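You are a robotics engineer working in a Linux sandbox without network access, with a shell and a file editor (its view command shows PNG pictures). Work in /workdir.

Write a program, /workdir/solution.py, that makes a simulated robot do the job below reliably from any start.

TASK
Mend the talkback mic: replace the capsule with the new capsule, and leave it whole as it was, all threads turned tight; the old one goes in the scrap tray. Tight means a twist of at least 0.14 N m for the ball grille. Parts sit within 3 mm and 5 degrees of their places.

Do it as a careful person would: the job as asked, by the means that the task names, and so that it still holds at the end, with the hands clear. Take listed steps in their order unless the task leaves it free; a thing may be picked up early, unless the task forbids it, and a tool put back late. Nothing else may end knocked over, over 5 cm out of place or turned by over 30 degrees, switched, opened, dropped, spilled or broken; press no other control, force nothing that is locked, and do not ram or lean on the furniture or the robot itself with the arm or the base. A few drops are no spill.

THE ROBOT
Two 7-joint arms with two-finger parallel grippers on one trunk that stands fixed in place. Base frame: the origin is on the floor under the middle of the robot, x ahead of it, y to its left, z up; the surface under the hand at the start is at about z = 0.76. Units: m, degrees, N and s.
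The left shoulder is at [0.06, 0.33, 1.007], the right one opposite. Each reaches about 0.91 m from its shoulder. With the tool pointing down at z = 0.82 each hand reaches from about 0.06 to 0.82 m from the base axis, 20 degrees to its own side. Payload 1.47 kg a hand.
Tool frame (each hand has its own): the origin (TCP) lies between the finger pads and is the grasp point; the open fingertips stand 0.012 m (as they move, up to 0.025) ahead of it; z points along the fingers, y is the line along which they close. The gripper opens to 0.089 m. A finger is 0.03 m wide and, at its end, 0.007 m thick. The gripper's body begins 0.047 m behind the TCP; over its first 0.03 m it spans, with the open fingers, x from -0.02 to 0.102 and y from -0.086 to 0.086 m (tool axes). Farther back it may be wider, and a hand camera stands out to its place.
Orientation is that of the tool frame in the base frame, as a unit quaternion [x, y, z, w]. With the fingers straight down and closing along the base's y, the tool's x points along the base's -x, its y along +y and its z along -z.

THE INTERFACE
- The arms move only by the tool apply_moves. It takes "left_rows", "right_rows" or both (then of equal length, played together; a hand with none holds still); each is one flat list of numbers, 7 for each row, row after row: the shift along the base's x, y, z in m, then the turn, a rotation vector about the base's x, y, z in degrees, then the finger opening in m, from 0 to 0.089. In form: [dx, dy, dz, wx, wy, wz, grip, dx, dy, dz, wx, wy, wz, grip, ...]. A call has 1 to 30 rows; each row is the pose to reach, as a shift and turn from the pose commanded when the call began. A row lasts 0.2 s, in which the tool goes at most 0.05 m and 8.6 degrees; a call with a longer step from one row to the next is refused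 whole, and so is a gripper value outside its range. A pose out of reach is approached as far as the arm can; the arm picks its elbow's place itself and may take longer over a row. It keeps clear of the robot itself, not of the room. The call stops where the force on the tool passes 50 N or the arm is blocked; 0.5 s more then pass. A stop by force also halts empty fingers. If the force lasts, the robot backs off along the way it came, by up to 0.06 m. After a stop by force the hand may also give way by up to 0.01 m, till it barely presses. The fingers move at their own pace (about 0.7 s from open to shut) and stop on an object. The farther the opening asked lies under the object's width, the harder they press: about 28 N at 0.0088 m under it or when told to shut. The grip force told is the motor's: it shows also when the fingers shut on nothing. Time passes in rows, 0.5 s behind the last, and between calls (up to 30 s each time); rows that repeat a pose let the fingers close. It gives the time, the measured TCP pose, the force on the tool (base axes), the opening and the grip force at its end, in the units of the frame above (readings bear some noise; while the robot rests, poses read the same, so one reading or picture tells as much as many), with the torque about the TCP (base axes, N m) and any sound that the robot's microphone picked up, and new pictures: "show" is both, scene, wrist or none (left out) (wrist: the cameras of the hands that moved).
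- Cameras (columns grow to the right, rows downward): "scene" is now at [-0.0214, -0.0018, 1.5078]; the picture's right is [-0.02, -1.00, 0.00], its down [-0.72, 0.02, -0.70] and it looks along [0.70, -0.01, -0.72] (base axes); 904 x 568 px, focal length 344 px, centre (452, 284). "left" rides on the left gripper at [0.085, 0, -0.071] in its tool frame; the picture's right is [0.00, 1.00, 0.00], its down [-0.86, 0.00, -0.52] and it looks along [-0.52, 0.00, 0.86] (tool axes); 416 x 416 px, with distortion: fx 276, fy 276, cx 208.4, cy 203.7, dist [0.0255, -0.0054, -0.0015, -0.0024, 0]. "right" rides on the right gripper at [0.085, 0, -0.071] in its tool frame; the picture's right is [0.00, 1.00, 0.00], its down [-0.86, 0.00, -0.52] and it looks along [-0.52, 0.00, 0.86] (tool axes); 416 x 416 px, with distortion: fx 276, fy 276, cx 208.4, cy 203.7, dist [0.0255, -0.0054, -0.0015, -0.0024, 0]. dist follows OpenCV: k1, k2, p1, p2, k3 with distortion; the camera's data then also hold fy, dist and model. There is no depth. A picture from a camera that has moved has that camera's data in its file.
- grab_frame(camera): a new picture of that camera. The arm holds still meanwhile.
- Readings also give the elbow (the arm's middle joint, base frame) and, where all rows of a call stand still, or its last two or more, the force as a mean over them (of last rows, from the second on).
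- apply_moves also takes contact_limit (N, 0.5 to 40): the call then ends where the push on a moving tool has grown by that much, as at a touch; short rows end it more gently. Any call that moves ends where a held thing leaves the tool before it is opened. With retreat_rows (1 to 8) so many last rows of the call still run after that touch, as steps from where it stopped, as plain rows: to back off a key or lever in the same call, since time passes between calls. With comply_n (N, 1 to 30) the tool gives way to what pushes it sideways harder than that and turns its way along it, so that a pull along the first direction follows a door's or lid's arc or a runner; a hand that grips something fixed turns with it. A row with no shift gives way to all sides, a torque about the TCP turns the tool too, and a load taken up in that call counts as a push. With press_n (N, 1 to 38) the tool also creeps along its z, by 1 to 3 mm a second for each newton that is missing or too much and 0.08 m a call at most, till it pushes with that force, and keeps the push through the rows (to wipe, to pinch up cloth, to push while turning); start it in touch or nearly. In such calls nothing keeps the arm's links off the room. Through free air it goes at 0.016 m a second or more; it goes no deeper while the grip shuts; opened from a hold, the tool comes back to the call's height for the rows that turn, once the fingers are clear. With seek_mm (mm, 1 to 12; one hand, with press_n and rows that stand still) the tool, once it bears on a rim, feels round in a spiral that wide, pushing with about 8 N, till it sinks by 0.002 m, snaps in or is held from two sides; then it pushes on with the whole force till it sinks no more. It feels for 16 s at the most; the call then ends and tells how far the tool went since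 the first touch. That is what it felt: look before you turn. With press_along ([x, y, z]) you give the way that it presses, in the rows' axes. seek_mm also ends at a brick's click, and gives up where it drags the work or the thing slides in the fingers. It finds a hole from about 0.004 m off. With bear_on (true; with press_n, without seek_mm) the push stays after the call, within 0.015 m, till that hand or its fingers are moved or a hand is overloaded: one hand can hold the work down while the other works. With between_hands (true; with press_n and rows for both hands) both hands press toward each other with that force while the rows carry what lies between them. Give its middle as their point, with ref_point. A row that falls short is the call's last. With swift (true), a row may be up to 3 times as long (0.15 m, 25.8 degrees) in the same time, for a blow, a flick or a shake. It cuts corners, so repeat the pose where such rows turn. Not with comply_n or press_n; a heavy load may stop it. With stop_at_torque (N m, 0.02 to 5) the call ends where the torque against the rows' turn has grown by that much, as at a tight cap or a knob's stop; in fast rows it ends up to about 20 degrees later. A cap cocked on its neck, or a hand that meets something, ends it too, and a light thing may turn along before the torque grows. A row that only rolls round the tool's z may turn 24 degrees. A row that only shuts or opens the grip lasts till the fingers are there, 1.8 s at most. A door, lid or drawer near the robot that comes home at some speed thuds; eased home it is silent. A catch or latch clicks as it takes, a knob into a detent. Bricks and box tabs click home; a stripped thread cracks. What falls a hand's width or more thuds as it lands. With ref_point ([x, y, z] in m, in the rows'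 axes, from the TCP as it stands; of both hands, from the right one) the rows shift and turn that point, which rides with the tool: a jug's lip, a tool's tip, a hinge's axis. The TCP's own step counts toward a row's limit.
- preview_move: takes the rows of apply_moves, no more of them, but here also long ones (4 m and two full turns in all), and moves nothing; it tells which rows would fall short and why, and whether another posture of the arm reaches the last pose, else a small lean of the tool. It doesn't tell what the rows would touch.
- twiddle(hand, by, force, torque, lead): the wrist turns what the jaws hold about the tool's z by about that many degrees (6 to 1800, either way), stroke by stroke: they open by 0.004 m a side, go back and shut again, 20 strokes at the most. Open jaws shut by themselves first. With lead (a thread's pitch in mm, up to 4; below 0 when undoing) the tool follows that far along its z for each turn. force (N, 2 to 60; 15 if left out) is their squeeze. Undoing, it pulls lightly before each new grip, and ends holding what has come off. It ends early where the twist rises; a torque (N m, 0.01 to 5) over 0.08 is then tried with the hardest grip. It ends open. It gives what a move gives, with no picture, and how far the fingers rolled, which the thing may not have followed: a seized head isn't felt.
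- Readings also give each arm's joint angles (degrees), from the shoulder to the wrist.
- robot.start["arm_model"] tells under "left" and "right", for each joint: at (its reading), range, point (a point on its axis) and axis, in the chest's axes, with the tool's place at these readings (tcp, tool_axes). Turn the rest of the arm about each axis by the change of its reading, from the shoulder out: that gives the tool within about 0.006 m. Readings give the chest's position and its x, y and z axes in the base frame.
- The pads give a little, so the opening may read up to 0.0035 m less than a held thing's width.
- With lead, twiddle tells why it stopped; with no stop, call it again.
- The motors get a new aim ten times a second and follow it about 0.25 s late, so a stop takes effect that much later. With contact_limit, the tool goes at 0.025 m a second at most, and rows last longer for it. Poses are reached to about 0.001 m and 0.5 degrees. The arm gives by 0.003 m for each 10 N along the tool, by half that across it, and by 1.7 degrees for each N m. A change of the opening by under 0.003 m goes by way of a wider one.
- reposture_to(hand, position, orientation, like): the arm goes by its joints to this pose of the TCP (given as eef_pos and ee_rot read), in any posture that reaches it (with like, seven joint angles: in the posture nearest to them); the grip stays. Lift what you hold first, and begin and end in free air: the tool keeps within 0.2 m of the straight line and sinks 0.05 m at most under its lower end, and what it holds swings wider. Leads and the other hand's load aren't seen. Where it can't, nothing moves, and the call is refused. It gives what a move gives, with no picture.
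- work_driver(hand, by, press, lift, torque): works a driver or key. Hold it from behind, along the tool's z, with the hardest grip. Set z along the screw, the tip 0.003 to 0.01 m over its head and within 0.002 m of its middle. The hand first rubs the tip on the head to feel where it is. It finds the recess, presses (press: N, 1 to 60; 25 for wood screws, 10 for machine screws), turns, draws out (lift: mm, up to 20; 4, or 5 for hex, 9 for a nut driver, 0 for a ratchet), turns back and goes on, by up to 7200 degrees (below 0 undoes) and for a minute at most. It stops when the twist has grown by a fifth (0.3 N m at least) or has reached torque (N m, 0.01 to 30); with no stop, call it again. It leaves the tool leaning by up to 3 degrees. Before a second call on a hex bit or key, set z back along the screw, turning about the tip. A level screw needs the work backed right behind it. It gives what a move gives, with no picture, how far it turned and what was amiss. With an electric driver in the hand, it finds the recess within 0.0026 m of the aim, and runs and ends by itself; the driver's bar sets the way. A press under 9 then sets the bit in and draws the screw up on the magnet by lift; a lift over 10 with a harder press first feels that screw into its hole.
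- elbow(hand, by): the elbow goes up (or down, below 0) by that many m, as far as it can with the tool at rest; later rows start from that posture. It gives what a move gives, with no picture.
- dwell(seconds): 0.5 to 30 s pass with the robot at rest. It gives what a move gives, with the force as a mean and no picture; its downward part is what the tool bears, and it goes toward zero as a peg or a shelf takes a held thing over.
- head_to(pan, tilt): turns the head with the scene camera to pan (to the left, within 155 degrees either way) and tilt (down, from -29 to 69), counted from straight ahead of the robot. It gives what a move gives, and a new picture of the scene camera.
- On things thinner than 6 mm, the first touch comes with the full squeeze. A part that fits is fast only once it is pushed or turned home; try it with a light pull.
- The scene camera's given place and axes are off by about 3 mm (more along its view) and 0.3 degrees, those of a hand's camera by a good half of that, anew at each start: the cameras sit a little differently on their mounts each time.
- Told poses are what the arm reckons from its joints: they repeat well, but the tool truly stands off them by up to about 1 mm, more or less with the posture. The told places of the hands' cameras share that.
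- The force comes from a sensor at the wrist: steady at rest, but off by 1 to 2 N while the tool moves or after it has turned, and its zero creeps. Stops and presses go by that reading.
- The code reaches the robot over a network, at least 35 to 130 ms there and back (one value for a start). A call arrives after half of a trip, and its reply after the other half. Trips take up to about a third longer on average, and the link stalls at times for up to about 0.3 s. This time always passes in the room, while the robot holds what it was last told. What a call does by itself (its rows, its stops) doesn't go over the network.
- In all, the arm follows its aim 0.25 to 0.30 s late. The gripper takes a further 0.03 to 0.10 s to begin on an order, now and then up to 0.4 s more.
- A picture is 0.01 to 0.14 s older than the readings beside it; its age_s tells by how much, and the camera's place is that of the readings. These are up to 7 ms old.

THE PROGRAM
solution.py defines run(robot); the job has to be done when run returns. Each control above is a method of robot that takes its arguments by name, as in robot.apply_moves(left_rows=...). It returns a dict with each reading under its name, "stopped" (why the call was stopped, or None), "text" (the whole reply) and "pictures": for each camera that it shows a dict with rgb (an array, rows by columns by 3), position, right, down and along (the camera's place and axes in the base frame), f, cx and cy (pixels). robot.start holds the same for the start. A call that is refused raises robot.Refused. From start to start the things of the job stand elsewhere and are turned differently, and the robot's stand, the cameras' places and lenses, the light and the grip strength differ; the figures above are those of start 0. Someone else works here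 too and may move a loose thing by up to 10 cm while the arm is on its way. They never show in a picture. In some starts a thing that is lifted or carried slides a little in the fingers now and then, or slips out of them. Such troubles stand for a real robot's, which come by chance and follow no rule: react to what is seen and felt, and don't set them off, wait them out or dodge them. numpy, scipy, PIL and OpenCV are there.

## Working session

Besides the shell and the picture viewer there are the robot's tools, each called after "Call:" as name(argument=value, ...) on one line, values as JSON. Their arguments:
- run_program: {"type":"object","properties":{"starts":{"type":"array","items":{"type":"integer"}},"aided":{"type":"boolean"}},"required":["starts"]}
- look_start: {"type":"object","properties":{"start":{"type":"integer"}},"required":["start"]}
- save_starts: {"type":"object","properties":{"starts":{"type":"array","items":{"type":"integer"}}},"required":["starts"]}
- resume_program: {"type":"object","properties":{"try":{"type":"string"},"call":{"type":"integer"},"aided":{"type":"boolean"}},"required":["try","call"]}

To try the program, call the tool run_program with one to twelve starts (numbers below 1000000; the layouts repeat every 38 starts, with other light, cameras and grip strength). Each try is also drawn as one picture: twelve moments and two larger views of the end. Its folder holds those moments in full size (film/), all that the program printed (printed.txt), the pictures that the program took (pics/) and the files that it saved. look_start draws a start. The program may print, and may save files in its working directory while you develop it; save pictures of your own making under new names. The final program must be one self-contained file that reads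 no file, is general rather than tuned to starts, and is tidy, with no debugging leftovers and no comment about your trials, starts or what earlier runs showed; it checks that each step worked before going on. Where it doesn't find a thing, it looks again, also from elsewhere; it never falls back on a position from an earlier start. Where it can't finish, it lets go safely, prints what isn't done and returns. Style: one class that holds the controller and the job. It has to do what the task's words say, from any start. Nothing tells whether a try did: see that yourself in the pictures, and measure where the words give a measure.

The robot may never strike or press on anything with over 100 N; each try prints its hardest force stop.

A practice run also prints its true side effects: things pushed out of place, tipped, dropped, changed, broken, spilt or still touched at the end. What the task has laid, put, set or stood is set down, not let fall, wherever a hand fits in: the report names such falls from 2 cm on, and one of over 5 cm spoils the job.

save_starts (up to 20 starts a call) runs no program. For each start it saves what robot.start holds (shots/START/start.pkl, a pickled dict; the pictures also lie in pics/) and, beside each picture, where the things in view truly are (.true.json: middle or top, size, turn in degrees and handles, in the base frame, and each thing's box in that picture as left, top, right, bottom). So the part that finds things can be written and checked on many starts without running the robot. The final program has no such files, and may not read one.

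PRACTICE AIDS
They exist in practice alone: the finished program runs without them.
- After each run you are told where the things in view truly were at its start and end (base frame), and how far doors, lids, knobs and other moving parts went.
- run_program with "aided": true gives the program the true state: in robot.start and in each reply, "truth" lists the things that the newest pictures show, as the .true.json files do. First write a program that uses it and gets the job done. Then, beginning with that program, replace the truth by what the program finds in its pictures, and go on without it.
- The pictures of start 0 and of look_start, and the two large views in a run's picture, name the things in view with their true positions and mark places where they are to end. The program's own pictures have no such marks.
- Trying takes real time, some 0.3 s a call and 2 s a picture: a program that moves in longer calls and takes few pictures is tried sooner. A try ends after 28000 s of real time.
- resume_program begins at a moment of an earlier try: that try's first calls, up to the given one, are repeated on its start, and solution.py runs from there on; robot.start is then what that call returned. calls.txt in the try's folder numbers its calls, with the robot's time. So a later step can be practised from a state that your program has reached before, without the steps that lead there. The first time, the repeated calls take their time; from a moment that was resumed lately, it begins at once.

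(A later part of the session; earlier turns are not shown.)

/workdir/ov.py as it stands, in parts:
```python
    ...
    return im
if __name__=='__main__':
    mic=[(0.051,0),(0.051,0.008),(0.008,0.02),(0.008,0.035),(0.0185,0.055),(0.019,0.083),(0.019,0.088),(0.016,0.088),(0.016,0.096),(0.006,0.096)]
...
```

Call:
run_program(starts=[0,1,9,11,15,21,27,35,36,37], aided=true)

```text
start 0: the program ran to its end; ended at 37 s after 19 calls; force stops 0; side effects: none; picture: runs/016_start0/film.png
truly, at the start (base frame, m): new capsule middle [0.743, -0.11, 0.775], turned -22.0 degrees; ball grille middle [0.635, -0.13, 0.874], turned -90.0 degrees; scrap tray top [0.625, 0.095, 0.764], turned -88.0 degrees; scrap tray middle [0.625, 0.095, 0.772], turned -88.0 degrees; capsule holder middle [0.625, -0.015, 0.766], turned -90.0 degrees; pliers middle [0.674, 0.326, 0.768], turned -62.0 degrees; talkback microphone middle [0.635, -0.13, 0.808], turned -90.0 degrees; tool drawer middle [0.48, 0.085, 0.623], slid to 0.0 (shut 0.0, open 0.32); open pedal shell middle [0.79, 0.145, 0.778], turned -114.0 degrees
truly, at the end (base frame, m): new capsule middle [0.743, -0.11, 0.775], turned -22.0 degrees; ball grille middle [0.635, -0.13, 0.874], turned -90.0 degrees; scrap tray top [0.625, 0.095, 0.764], turned -88.0 degrees; scrap tray middle [0.625, 0.095, 0.772], turned -88.0 degrees; capsule holder middle [0.625, -0.015, 0.766], turned -90.0 degrees; talkback microphone middle [0.635, -0.13, 0.808], turned -90.0 degrees; open pedal shell middle [0.79, 0.145, 0.778], turned -114.0 degrees; pedal circuit board middle [0.815, 0.0, 0.77], turned -86.0 degrees; pliers middle [0.674, 0.326, 0.768], turned -62.0 degrees; tool drawer middle [0.48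, 0.085, 0.623], slid to 0.0 (shut 0.0, open 0.32); solder reel middle [0.915, 0.125, 0.774], turned -70.0 degrees; heat knob middle [0.94, 0.035, 0.822], turned to 0.0 degrees (shut 0.0, open 270.0); block battery middle [0.885, -0.125, 0.784], turned -55.0 degrees; soldering station switch middle [0.959, -0.005, 0.815], turned to -12.0 degrees (shut -12.0, open 12.0); cordless soldering iron middle [0.995, -0.065, 0.832], turned -90.0 degrees; notebook middle [0.86, 0.35, 0.766], turned -13.0 degrees
truly, parts that move: tool drawer slides from 0 (shut) to 320 (open) mm: 0 at the start, 0 to 0 on the way, 0 at the end; heat knob turns from 0 (shut) to 270 (open) degrees: 0 at the start, 0 to 0 on the way, 0 at the end; left spring contact slides from 0 (shut) to 5 (open) mm: -0 at the start, -0 to -0 on the way, -0 at the end; soldering station switch turns from -12 (shut) to 12 (open) degrees: -12 at the start, -12 to -12 on the way, -12 at the end; right spring contact slides from 0 (shut) to 5 (open) mm: -0 at the start, -0 to -0 on the way, -0 at the end

start 1: the program ran to its end; ended at 36 s after 19 calls; force stops 0; side effects: none; picture: runs/016_start1/film.png
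truly, at the start (base frame, m): new capsule middle [0.602, 0.083, 0.778], turned -104.0 degrees; ball grille middle [0.585, -0.03, 0.874], turned -90.0 degrees; scrap tray top [0.575, 0.195, 0.764], turned -88.0 degrees; scrap tray middle [0.575, 0.195, 0.772], turned -88.0 degrees; talkback microphone middle [0.585, -0.03, 0.808], turned -90.0 degrees
truly, at the end (base frame, m): new capsule middle [0.602, 0.083, 0.778], turned -104.0 degrees; ball grille middle [0.585, -0.03, 0.874], turned -90.0 degrees; scrap tray top [0.575, 0.195, 0.764], turned -88.0 degrees; scrap tray middle [0.575, 0.195, 0.772], turned -88.0 degrees; capsule holder middle [0.602, 0.083, 0.766], turned -104.0 degrees; talkback microphone middle [0.585, -0.03, 0.808], turned -90.0 degrees; open pedal shell middle [0.74, 0.245, 0.778], turned -114.0 degrees; pedal circuit board middle [0.765, 0.1, 0.77], turned -86.0 degrees; pliers middle [0.624, 0.426, 0.768], turned -62.0 degrees; tool drawer middle [0.43, 0.185, 0.623], slid to 0.0 (shut 0.0, open 0.32); solder reel middle [0.865, 0.225, 0.774], turned -70.0 degrees; heat knob middle [0.89, 0.135, 0.822], turned to 0.0 degrees (shut 0.0, open 270.0); block battery middle [0.835, -0.025, 0.784], turned -55.0 degrees; soldering station switch middle [0.909, 0.095, 0.815], turned to -12.0 degrees (shut -12.0, open 12.0); cordless soldering iron middle [0.945, 0.035, 0.832], turned -90.0 degrees; soldering station middle [0.93, 0.09, 0.797], turned -90.0 degrees
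truly, parts that move: heat knob turns from 0 (shut) to 270 (open) degrees: 0 at the start, 0 to 0 on the way, 0 at the end; left spring contact slides from 0 (shut) to 5 (open) mm: -0 at the start, -0 to -0 on the way, -0 at the end; soldering station switch turns from -12 (shut) to 12 (open) degrees: -12 at the start, -12 to -12 on the way, -12 at the end; tool drawer slides from 0 (shut) to 320 (open) mm: 0 at the start, 0 to 0 on the way, 0 at the end

start 9: the program crashed; ended at 14 s after 5 calls; force stops 0; side effects: none; picture: runs/016_start9/film.png
truly, at the start (base frame, m): new capsule middle [0.788, 0.086, 0.775], turned -174.0 degrees; ball grille middle [0.685, -0.08, 0.874], turned -90.0 degrees; scrap tray top [0.675, 0.145, 0.764], turned -88.0 degrees; scrap tray middle [0.675, 0.145, 0.772], turned -88.0 degrees
truly, at the end (base frame, m): new capsule middle [0.788, 0.086, 0.775], turned -174.0 degrees; ball grille middle [0.685, -0.08, 0.874], turned -90.0 degrees; scrap tray top [0.675, 0.145, 0.764], turned -88.0 degrees
Traceback (most recent call last):
  File "solution.py", line 195, in run
    mic=np.array(robot.truth['talkback microphone']['centre']); az=bearing(mic-[0.06,-0.33,0])
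                 ~~~~~~~~~~~^^^^^^^^^^^^^^^^^^^^^^^
KeyError: 'talkback microphone'

start 11: the program ran to its end; ended at 36 s after 19 calls; force stops 0; side effects: none; picture: runs/016_start11/film.png
truly, at the start (base frame, m): new capsule middle [0.783, -0.112, 0.775], turned 43.0 degrees; ball grille middle [0.685, -0.23, 0.874], turned -90.0 degrees; scrap tray top [0.675, -0.005, 0.764], turned -88.0 degrees; talkback microphone middle [0.685, -0.23, 0.808], turned -90.0 degrees; capsule holder middle [0.675, -0.115, 0.766], turned -90.0 degrees
truly, at the end (base frame, m): new capsule middle [0.783, -0.112, 0.775], turned 43.0 degrees; ball grille middle [0.685, -0.23, 0.874], turned -90.0 degrees; scrap tray top [0.675, -0.005, 0.764], turned -88.0 degrees; scrap tray middle [0.675, -0.005, 0.772], turned -88.0 degrees; capsule holder middle [0.675, -0.115, 0.766], turned -90.0 degrees; open pedal shell middle [0.84, 0.045, 0.778], turned -114.0 degrees; talkback microphone middle [0.685, -0.23, 0.808], turned -90.0 degrees; pedal circuit board middle [0.865, -0.1, 0.77], turned -86.0 degrees; pliers middle [0.724, 0.225, 0.768], turned -62.0 degrees; solder reel middle [0.965, 0.025, 0.774], turned -70.0 degrees; heat knob middle [0.99, -0.065, 0.822], turned to 0.0 degrees (shut 0.0, open 270.0); tool drawer middle [0.53, -0.015, 0.623], slid to 0.0 (shut 0.0, open 0.32); soldering station switch middle [1.009, -0.105, 0.815], turned to -12.0 degrees (shut -12.0, open 12.0); notebook middle [0.91, 0.25, 0.766], turned -13.0 degrees; cordless soldering iron middle [1.045, -0.165, 0.832], turned -90.0 degrees; soldering station middle [1.03, -0.11, 0.797], turned -90.0 degrees
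truly, parts that move: heat knob turns from 0 (shut) to 270 (open) degrees: 0 at the start, 0 to 0 on the way, 0 at the end; soldering station switch turns from -12 (shut) to 12 (open) degrees: -12 at the start, -12 to -12 on the way, -12 at the end; left spring contact slides from 0 (shut) to 5 (open) mm: -0 at the start, -0 to -0 on the way, -0 at the end; tool drawer slides from 0 (shut) to 320 (open) mm: 0 at the start, 0 to 0 on the way, 0 at the end

start 15: the program crashed; ended at 14 s after 5 calls; force stops 0; side effects: none; picture: runs/016_start15/film.png
truly, at the start (base frame, m): new capsule middle [0.677, 0.065, 0.778], turned -73.0 degrees; ball grille middle [0.685, -0.03, 0.874], turned -90.0 degrees; scrap tray top [0.675, 0.195, 0.764], turned -88.0 degrees; scrap tray middle [0.675, 0.195, 0.772], turned -88.0 degrees
truly, at the end (base frame, m): new capsule middle [0.677, 0.065, 0.778], turned -73.0 degrees; ball grille middle [0.685, -0.03, 0.874], turned -90.0 degrees; scrap tray top [0.675, 0.195, 0.764], turned -88.0 degrees
Traceback (most recent call last):
  File "solution.py", line 195, in run
    mic=np.array(robot.truth['talkback microphone']['centre']); az=bearing(mic-[0.06,-0.33,0])
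                 ~~~~~~~~~~~^^^^^^^^^^^^^^^^^^^^^^^
KeyError: 'talkback microphone'

start 21: the program crashed; ended at 14 s after 5 calls; force stops 0; side effects: none; picture: runs/016_start21/film.png
truly, at the start (base frame, m): new capsule middle [0.649, -0.15, 0.775], turned -104.0 degrees; ball grille middle [0.685, -0.03, 0.874], turned -90.0 degrees; scrap tray top [0.675, 0.195, 0.764], turned -88.0 degrees; capsule holder middle [0.675, 0.085, 0.766], turned -90.0 degrees; scrap tray middle [0.675, 0.195, 0.772], turned -88.0 degrees
truly, at the end (base frame, m): new capsule middle [0.649, -0.15, 0.775], turned -104.0 degrees; ball grille middle [0.685, -0.03, 0.874], turned -90.0 degrees; scrap tray top [0.675, 0.195, 0.764], turned -88.0 degrees
Traceback (most recent call last):
  File "solution.py", line 195, in run
    mic=np.array(robot.truth['talkback microphone']['centre']); az=bearing(mic-[0.06,-0.33,0])
                 ~~~~~~~~~~~^^^^^^^^^^^^^^^^^^^^^^^
KeyError: 'talkback microphone'

start 27: the program ran to its end; ended at 37 s after 19 calls; force stops 0; side effects: none; picture: runs/016_start27/film.png
truly, at the start (base frame, m): new capsule middle [0.858, -0.095, 0.775], turned -171.0 degrees; ball grille middle [0.685, -0.13, 0.874], turned -90.0 degrees; scrap tray top [0.675, 0.095, 0.764], turned -88.0 degrees; talkback microphone middle [0.685, -0.13, 0.808], turned -90.0 degrees
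truly, at the end (base frame, m): new capsule middle [0.858, -0.095, 0.775], turned -171.0 degrees; ball grille middle [0.685, -0.13, 0.874], turned -90.0 degrees; scrap tray top [0.675, 0.095, 0.764], turned -88.0 degrees; scrap tray middle [0.675, 0.095, 0.772], turned -88.0 degrees; capsule holder middle [0.675, -0.015, 0.766], turned -90.0 degrees; talkback microphone middle [0.685, -0.13, 0.808], turned -90.0 degrees; open pedal shell middle [0.84, 0.145, 0.778], turned -114.0 degrees; pedal circuit board middle [0.865, 0.0, 0.77], turned -86.0 degrees; pliers middle [0.724, 0.325, 0.768], turned -62.0 degrees; tool drawer middle [0.53, 0.085, 0.623], slid to 0.0 (shut 0.0, open 0.32); solder reel middle [0.965, 0.125, 0.774], turned -70.0 degrees; heat knob middle [0.99, 0.035, 0.822], turned to 0.0 degrees (shut 0.0, open 270.0); block battery middle [0.935, -0.125, 0.784], turned -55.0 degrees; soldering station switch middle [1.009, -0.005, 0.815], turned to -12.0 degrees (shut -12.0, open 12.0); cordless soldering iron middle [1.045, -0.065, 0.832], turned -90.0 degrees; notebook middle [0.91, 0.35, 0.766], turned -13.0 degrees
truly, parts that move: heat knob turns from 0 (shut) to 270 (open) degrees: 0 at the start, 0 to 0 on the way, 0 at the end; left spring contact slides from 0 (shut) to 5 (open) mm: -0 at the start, -0 to -0 on the way, -0 at the end; soldering station switch turns from -12 (shut) to 12 (open) degrees: -12 at the start, -12 to -12 on the way, -12 at the end; tool drawer slides from 0 (shut) to 320 (open) mm: 0 at the start, 0 to 0 on the way, 0 at the end

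start 35: the program crashed; ended at 14 s after 5 calls; force stops 0; side effects: none; picture: runs/016_start35/film.png
truly, at the start (base frame, m): new capsule middle [0.768, -0.261, 0.775], turned -173.0 degrees; ball grille middle [0.735, -0.18, 0.874], turned -90.0 degrees; scrap tray top [0.725, 0.045, 0.764], turned -88.0 degrees
truly, at the end (base frame, m): new capsule middle [0.768, -0.261, 0.775], turned -173.0 degrees; ball grille middle [0.735, -0.18, 0.874], turned -90.0 degrees; scrap tray top [0.725, 0.045, 0.764], turned -88.0 degrees
Traceback (most recent call last):
  File "solution.py", line 195, in run
    mic=np.array(robot.truth['talkback microphone']['centre']); az=bearing(mic-[0.06,-0.33,0])
                 ~~~~~~~~~~~^^^^^^^^^^^^^^^^^^^^^^^
KeyError: 'talkback microphone'

start 36: the program ran to its end; ended at 34 s after 19 calls; force stops 0; side effects: none; picture: runs/016_start36/film.png
truly, at the start (base frame, m): new capsule middle [0.5, -0.105, 0.775], turned -116.0 degrees; ball grille middle [0.585, -0.23, 0.874], turned -90.0 degrees; scrap tray top [0.575, -0.005, 0.764], turned -88.0 degrees; scrap tray middle [0.575, -0.005, 0.772], turned -88.0 degrees; capsule holder middle [0.575, -0.115, 0.766], turned -90.0 degrees; talkback microphone middle [0.585, -0.23, 0.808], turned -90.0 degrees; pliers middle [0.624, 0.225, 0.768], turned -62.0 degrees; tool drawer middle [0.43, -0.015, 0.623], slid to 0.0 (shut 0.0, open 0.32); open pedal shell middle [0.74, 0.045, 0.778], turned -114.0 degrees
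truly, at the end (base frame, m): new capsule middle [0.5, -0.105, 0.775], turned -116.0 degrees; ball grille middle [0.585, -0.23, 0.874], turned -90.0 degrees; scrap tray top [0.575, -0.005, 0.764], turned -88.0 degrees; scrap tray middle [0.575, -0.005, 0.772], turned -88.0 degrees; capsule holder middle [0.575, -0.115, 0.766], turned -90.0 degrees; open pedal shell middle [0.74, 0.045, 0.778], turned -114.0 degrees; talkback microphone middle [0.585, -0.23, 0.808], turned -90.0 degrees; pedal circuit board middle [0.765, -0.1, 0.77], turned -86.0 degrees; pliers middle [0.624, 0.225, 0.768], turned -62.0 degrees; solder reel middle [0.865, 0.025, 0.774], turned -70.0 degrees; heat knob middle [0.89, -0.065, 0.822], turned to 0.0 degrees (shut 0.0, open 270.0); tool drawer middle [0.43, -0.015, 0.623], slid to 0.0 (shut 0.0, open 0.32); soldering station switch middle [0.909, -0.105, 0.815], turned to -12.0 degrees (shut -12.0, open 12.0); block battery middle [0.835, -0.225, 0.784], turned -55.0 degrees; notebook middle [0.81, 0.25, 0.766], turned -13.0 degrees; cordless soldering iron middle [0.945, -0.165, 0.832], turned -90.0 degrees
truly, parts that move: tool drawer slides from 0 (shut) to 320 (open) mm: 0 at the start, 0 to 0 on the way, 0 at the end; heat knob turns from 0 (shut) to 270 (open) degrees: 0 at the start, 0 to 0 on the way, 0 at the end; soldering station switch turns from -12 (shut) to 12 (open) degrees: -12 at the start, -12 to -12 on the way, -12 at the end; left spring contact slides from 0 (shut) to 5 (open) mm: -0 at the start, -0 to -0 on the way, -0 at the end

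start 37: the program ran to its end; ended at 36 s after 19 calls; force stops 0; side effects: none; picture: runs/016_start37/film.png
truly, at the start (base frame, m): new capsule middle [0.668, -0.077, 0.775], turned -153.0 degrees; ball grille middle [0.735, -0.18, 0.874], turned -90.0 degrees; scrap tray top [0.725, 0.045, 0.764], turned -88.0 degrees; scrap tray middle [0.725, 0.045, 0.772], turned -88.0 degrees; capsule holder middle [0.725, -0.065, 0.766], turned -90.0 degrees; talkback microphone middle [0.735, -0.18, 0.808], turned -90.0 degrees; tool drawer middle [0.58, 0.035, 0.623], slid to 0.0 (shut 0.0, open 0.32)
truly, at the end (base frame, m): new capsule middle [0.668, -0.077, 0.775], turned -153.0 degrees; ball grille middle [0.735, -0.18, 0.874], turned -90.0 degrees; scrap tray top [0.725, 0.045, 0.764], turned -88.0 degrees; scrap tray middle [0.725, 0.045, 0.772], turned -88.0 degrees; capsule holder middle [0.725, -0.065, 0.766], turned -90.0 degrees; open pedal shell middle [0.89, 0.095, 0.778], turned -114.0 degrees; talkback microphone middle [0.735, -0.18, 0.808], turned -90.0 degrees; pedal circuit board middle [0.915, -0.05, 0.77], turned -86.0 degrees; pliers middle [0.774, 0.275, 0.768], turned -62.0 degrees; tool drawer middle [0.58, 0.035, 0.623], slid to 0.0 (shut 0.0, open 0.32); solder reel middle [1.015, 0.075, 0.774], turned -70.0 degrees; heat knob middle [1.04, -0.015, 0.822], turned to 0.0 degrees (shut 0.0, open 270.0); block battery middle [0.985, -0.175, 0.784], turned -55.0 degrees; soldering station switch middle [1.059, -0.055, 0.815], turned to -12.0 degrees (shut -12.0, open 12.0); cordless soldering iron middle [1.095, -0.115, 0.832], turned -90.0 degrees; notebook middle [0.96, 0.3, 0.766], turned -13.0 degrees
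truly, parts that move: tool drawer slides from 0 (shut) to 320 (open) mm: 0 at the start, 0 to 0 on the way, 0 at the end; left spring contact slides from 0 (shut) to 5 (open) mm: -0 at the start, -0 to -0 on the way, -0 at the end; heat knob turns from 0 (shut) to 270 (open) degrees: 0 at the start, 0 to 0 on the way, 0 at the end; soldering station switch turns from -12 (shut) to 12 (open) degrees: -12 at the start, -12 to -12 on the way, -12 at the end
```

```bash
cd /workdir && cat > lg.py <<'EOF'
import pickle,cv2,numpy as np,glob,sys
def load(run):
    L=pickle.load(open(f'runs/{run}/log.pkl','rb'))
    for e in L: e['pic']['rgb']=cv2.imdecode(e['pic']['png'],1); e['run']=run
    return L
def montage(T,cols,out='v/a.png'):
    H=max(t.shape[0] for t in T);W=max(t.shape[1] for t in T)
    T=[cv2.copyMakeBorder(np.ascontiguousarray(t),0,H-t.shape[0],0,W-t.shape[1],0) for t in T]
    while len(T)%cols: T.append(T[0]*0)
    cv2.imwrite(out,np.vstack([np.hstack(T[i:i+cols]) for i in range(0,len(T),cols)])[...,::-1])
def label(im,s):
    im=np.ascontiguousarray(im); cv2.putText(im,s,(4,14),0,0.45,(255,255,0),1); return im
if __name__=='__main__':
    # lg.py scale cols run:i,j ...
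    sc=float(sys.argv[1]); T=[]
    for a in sys.argv[3:]:
        r,_,ix=a.partition(':'); L=load(r)
        for i in (eval('['+ix+']') if ix and '-' not in ix[1:] else range(*[int(x)+k for k,x in enumerate(ix.split('-'))]) if ix else range(len(L))):
            T.append(label(cv2.resize(L[i]['pic']['rgb'],None,fx=sc,fy=sc,interpolation=cv2.INTER_AREA if sc<1 else cv2.INTER_CUBIC),f"{r} {i} {L[i]['tag']}"))
    montage(T,int(sys.argv[2]))
EOF
cat runs/016_start37/log.txt | cut -c1-230; python lg.py 1 2 016_start{0,1,9,11,15,37}:0; cp v/a.png v/b.png; python lg.py 0.65 7 016_start{0,1,11,27,36,37}:1-7
```

```text
#1 apply_moves {'left_rows': 20} t=4.7 p=[0.3082, 0.3522, 1.0744] F=[-0.3, 0.4, -0.1] T=[-0.06, -0.06, 0.02] w=0.0888 g=0.1 J=[-9, -45, 3, 136, 2, 89, -32] 
#2 apply_moves {'left_rows': 5} t=6.3 p=[0.2798, 0.4007, 1.0799] F=[-0.6, 0.5, -0.4] T=[-0.07, -0.1, 0.01] w=0.0888 g=0.0 J=[-22, -49, 2, 137, 2, 92, -13] 
   pred [-21. -49.   2. 137.   1.  92. -13.] err 0.0007
#3 apply_moves {'right_rows': 20} t=10.9 p=[0.3184, -0.3846, 1.0756] F=[0.1, 0.5, -0.6] T=[-0.08, -0.01, 0.02] w=0.0888 g=0.0 J=[19, -46, -19, 134, -14, 90, -19] 
#4 apply_moves {'right_rows': 6} t=12.7 p=[0.3005, -0.4193, 1.0803] F=[0.4, 0.3, -0.8] T=[-0.07, 0.03, 0.02] w=0.0888 g=0.1 J=[6, -46, -16, 134, -12, 91, 9] 
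   pred [  6. -46. -17. 134. -12.  91.   9.] err 0.0009
#5 head_to {'pan': -3, 'tilt': 48} t=13.9 p=[0.3005, -0.4193, 1.0802] F=[0.4, 0.3, -0.6] T=[-0.06, 0.03, 0.03] w=0.0888 g=0.1 J=[6, -46, -16, 134, -12, 91, 9] 
   no route [ 0.735 -0.18   1.05 ]
#6 apply_moves {'right_rows': 13} t=17.3 p=[0.6932, -0.1891, 1.0464] F=[0.3, 0.5, -0.7] T=[-0.09, 0.0, 0.02] w=0.0888 g=0.2 J=[18, 28, -8, 70, 4, 73, -2] 
   pred [ 20.  27. -11.  70.   5.  73.  -3.] err 0.0007
#7 pic 1 right over new capsule:[0.668, -0.077, 0.775]/-153.0/0 ball grille:[0.735, -0.18, 0.874]/-90.0/0 talkback microphone:[0.735, -0.18, 0.808]/-90.0/0
#8 apply_moves {'right_rows': 17} t=21.6 p=[0.7348, -0.1797, 0.9588] F=[0.1, 0.1, -0.2] T=[-0.03, 0.01, 0.01] w=0.0888 g=0.0 J=[19, 58, -20, 32, 17, 92, 106] 
   pred [ 19.  58. -21.  32.  18.  92. 105.] err 0.0004
#9 pic 2 right mic new capsule:[0.668, -0.077, 0.775]/-153.0/0 ball grille:[0.735, -0.18, 0.874]/-90.0/0 talkback microphone:[0.735, -0.18, 0.808]/-90.0/0
#10 apply_moves {'right_rows': 15} t=25.4 p=[0.7352, -0.1803, 0.9584] F=[0.3, 0.2, -0.5] T=[-0.04, 0.02, 0.02] w=0.0888 g=0.1 J=[14, 57, -6, 32, 5, 91, -1] 
   pred [15. 57. -7. 32.  6. 91. -2.] err 0.0007
#11 pic 3 right mic new capsule:[0.668, -0.077, 0.775]/-153.0/0 ball grille:[0.735, -0.18, 0.874]/-90.0/0 talkback microphone:[0.735, -0.18, 0.808]/-90.0/0
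#12 apply_moves {'right_rows': 15} t=29.1 p=[0.7347, -0.1801, 0.9597] F=[0.2, 0.2, -0.4] T=[-0.04, 0.02, 0.02] w=0.0888 g=0.0 J=[10, 57, 8, 32, -7, 91, -108] 
   pred [  10.   57.    7.   32.   -6.   91. -108.] err 0.0008
#13 pic 4 right mic new capsule:[0.668, -0.077, 0.775]/-153.0/0 ball grille:[0.735, -0.18, 0.874]/-90.0/0 talkback microphone:[0.735, -0.18, 0.808]/-90.0/0
#14 apply_moves {'right_rows': 5} t=31.0 p=[0.6684, -0.0765, 0.9753] F=[0.1, 0.1, -0.7] T=[-0.03, -0.01, 0.01] w=0.0888 g=0.0 J=[21, 41, 3, 56, -2, 82, -89] 
   pred [ 18.  41.   9.  57.  -6.  82. -87.] err 0.0007
#15 pic 5 right new new capsule:[0.668, -0.077, 0.775]/-153.0/0 ball grille:[0.735, -0.18, 0.874]/-90.0/0 talkback microphone:[0.735, -0.18, 0.808]/-90.0/0
#16 apply_moves {'right_rows': 13} t=34.3 p=[0.6686, -0.0769, 0.9452] F=[0.3, 0.1, -0.7] T=[-0.04, 0.01, 0.03] w=0.0888 g=0.0 J=[29, 42, -10, 62, 7, 77, -3] 
   pred [ 29.  41. -12.  62.   8.  77.  -4.] err 0.0006
#17 pic 6 right new new capsule:[0.668, -0.077, 0.775]/-153.0/0 ball grille:[0.735, -0.18, 0.874]/-90.0/0 talkback microphone:[0.735, -0.18, 0.808]/-90.0/0
   no route [0.725 0.045 0.942]
#18 apply_moves {'right_rows': 4} t=35.9 p=[0.6991, 0.0312, 0.9397] F=[0.3, 0.1, -0.6] T=[-0.02, 0.0, 0.03] w=0.05 g=0.1 J=[33, 54, -7, 44, 6, 72, -2] 
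   pred [33. 53. -8. 45.  7. 72. -2.] err 0.0008
#19 pic 7 right tray new capsule:[0.668, -0.077, 0.775]/-153.0/0 ball grille:[0.735, -0.18, 0.874]/-90.0/0 talkback microphone:[0.735, -0.18, 0.808]/-90.0/0
```

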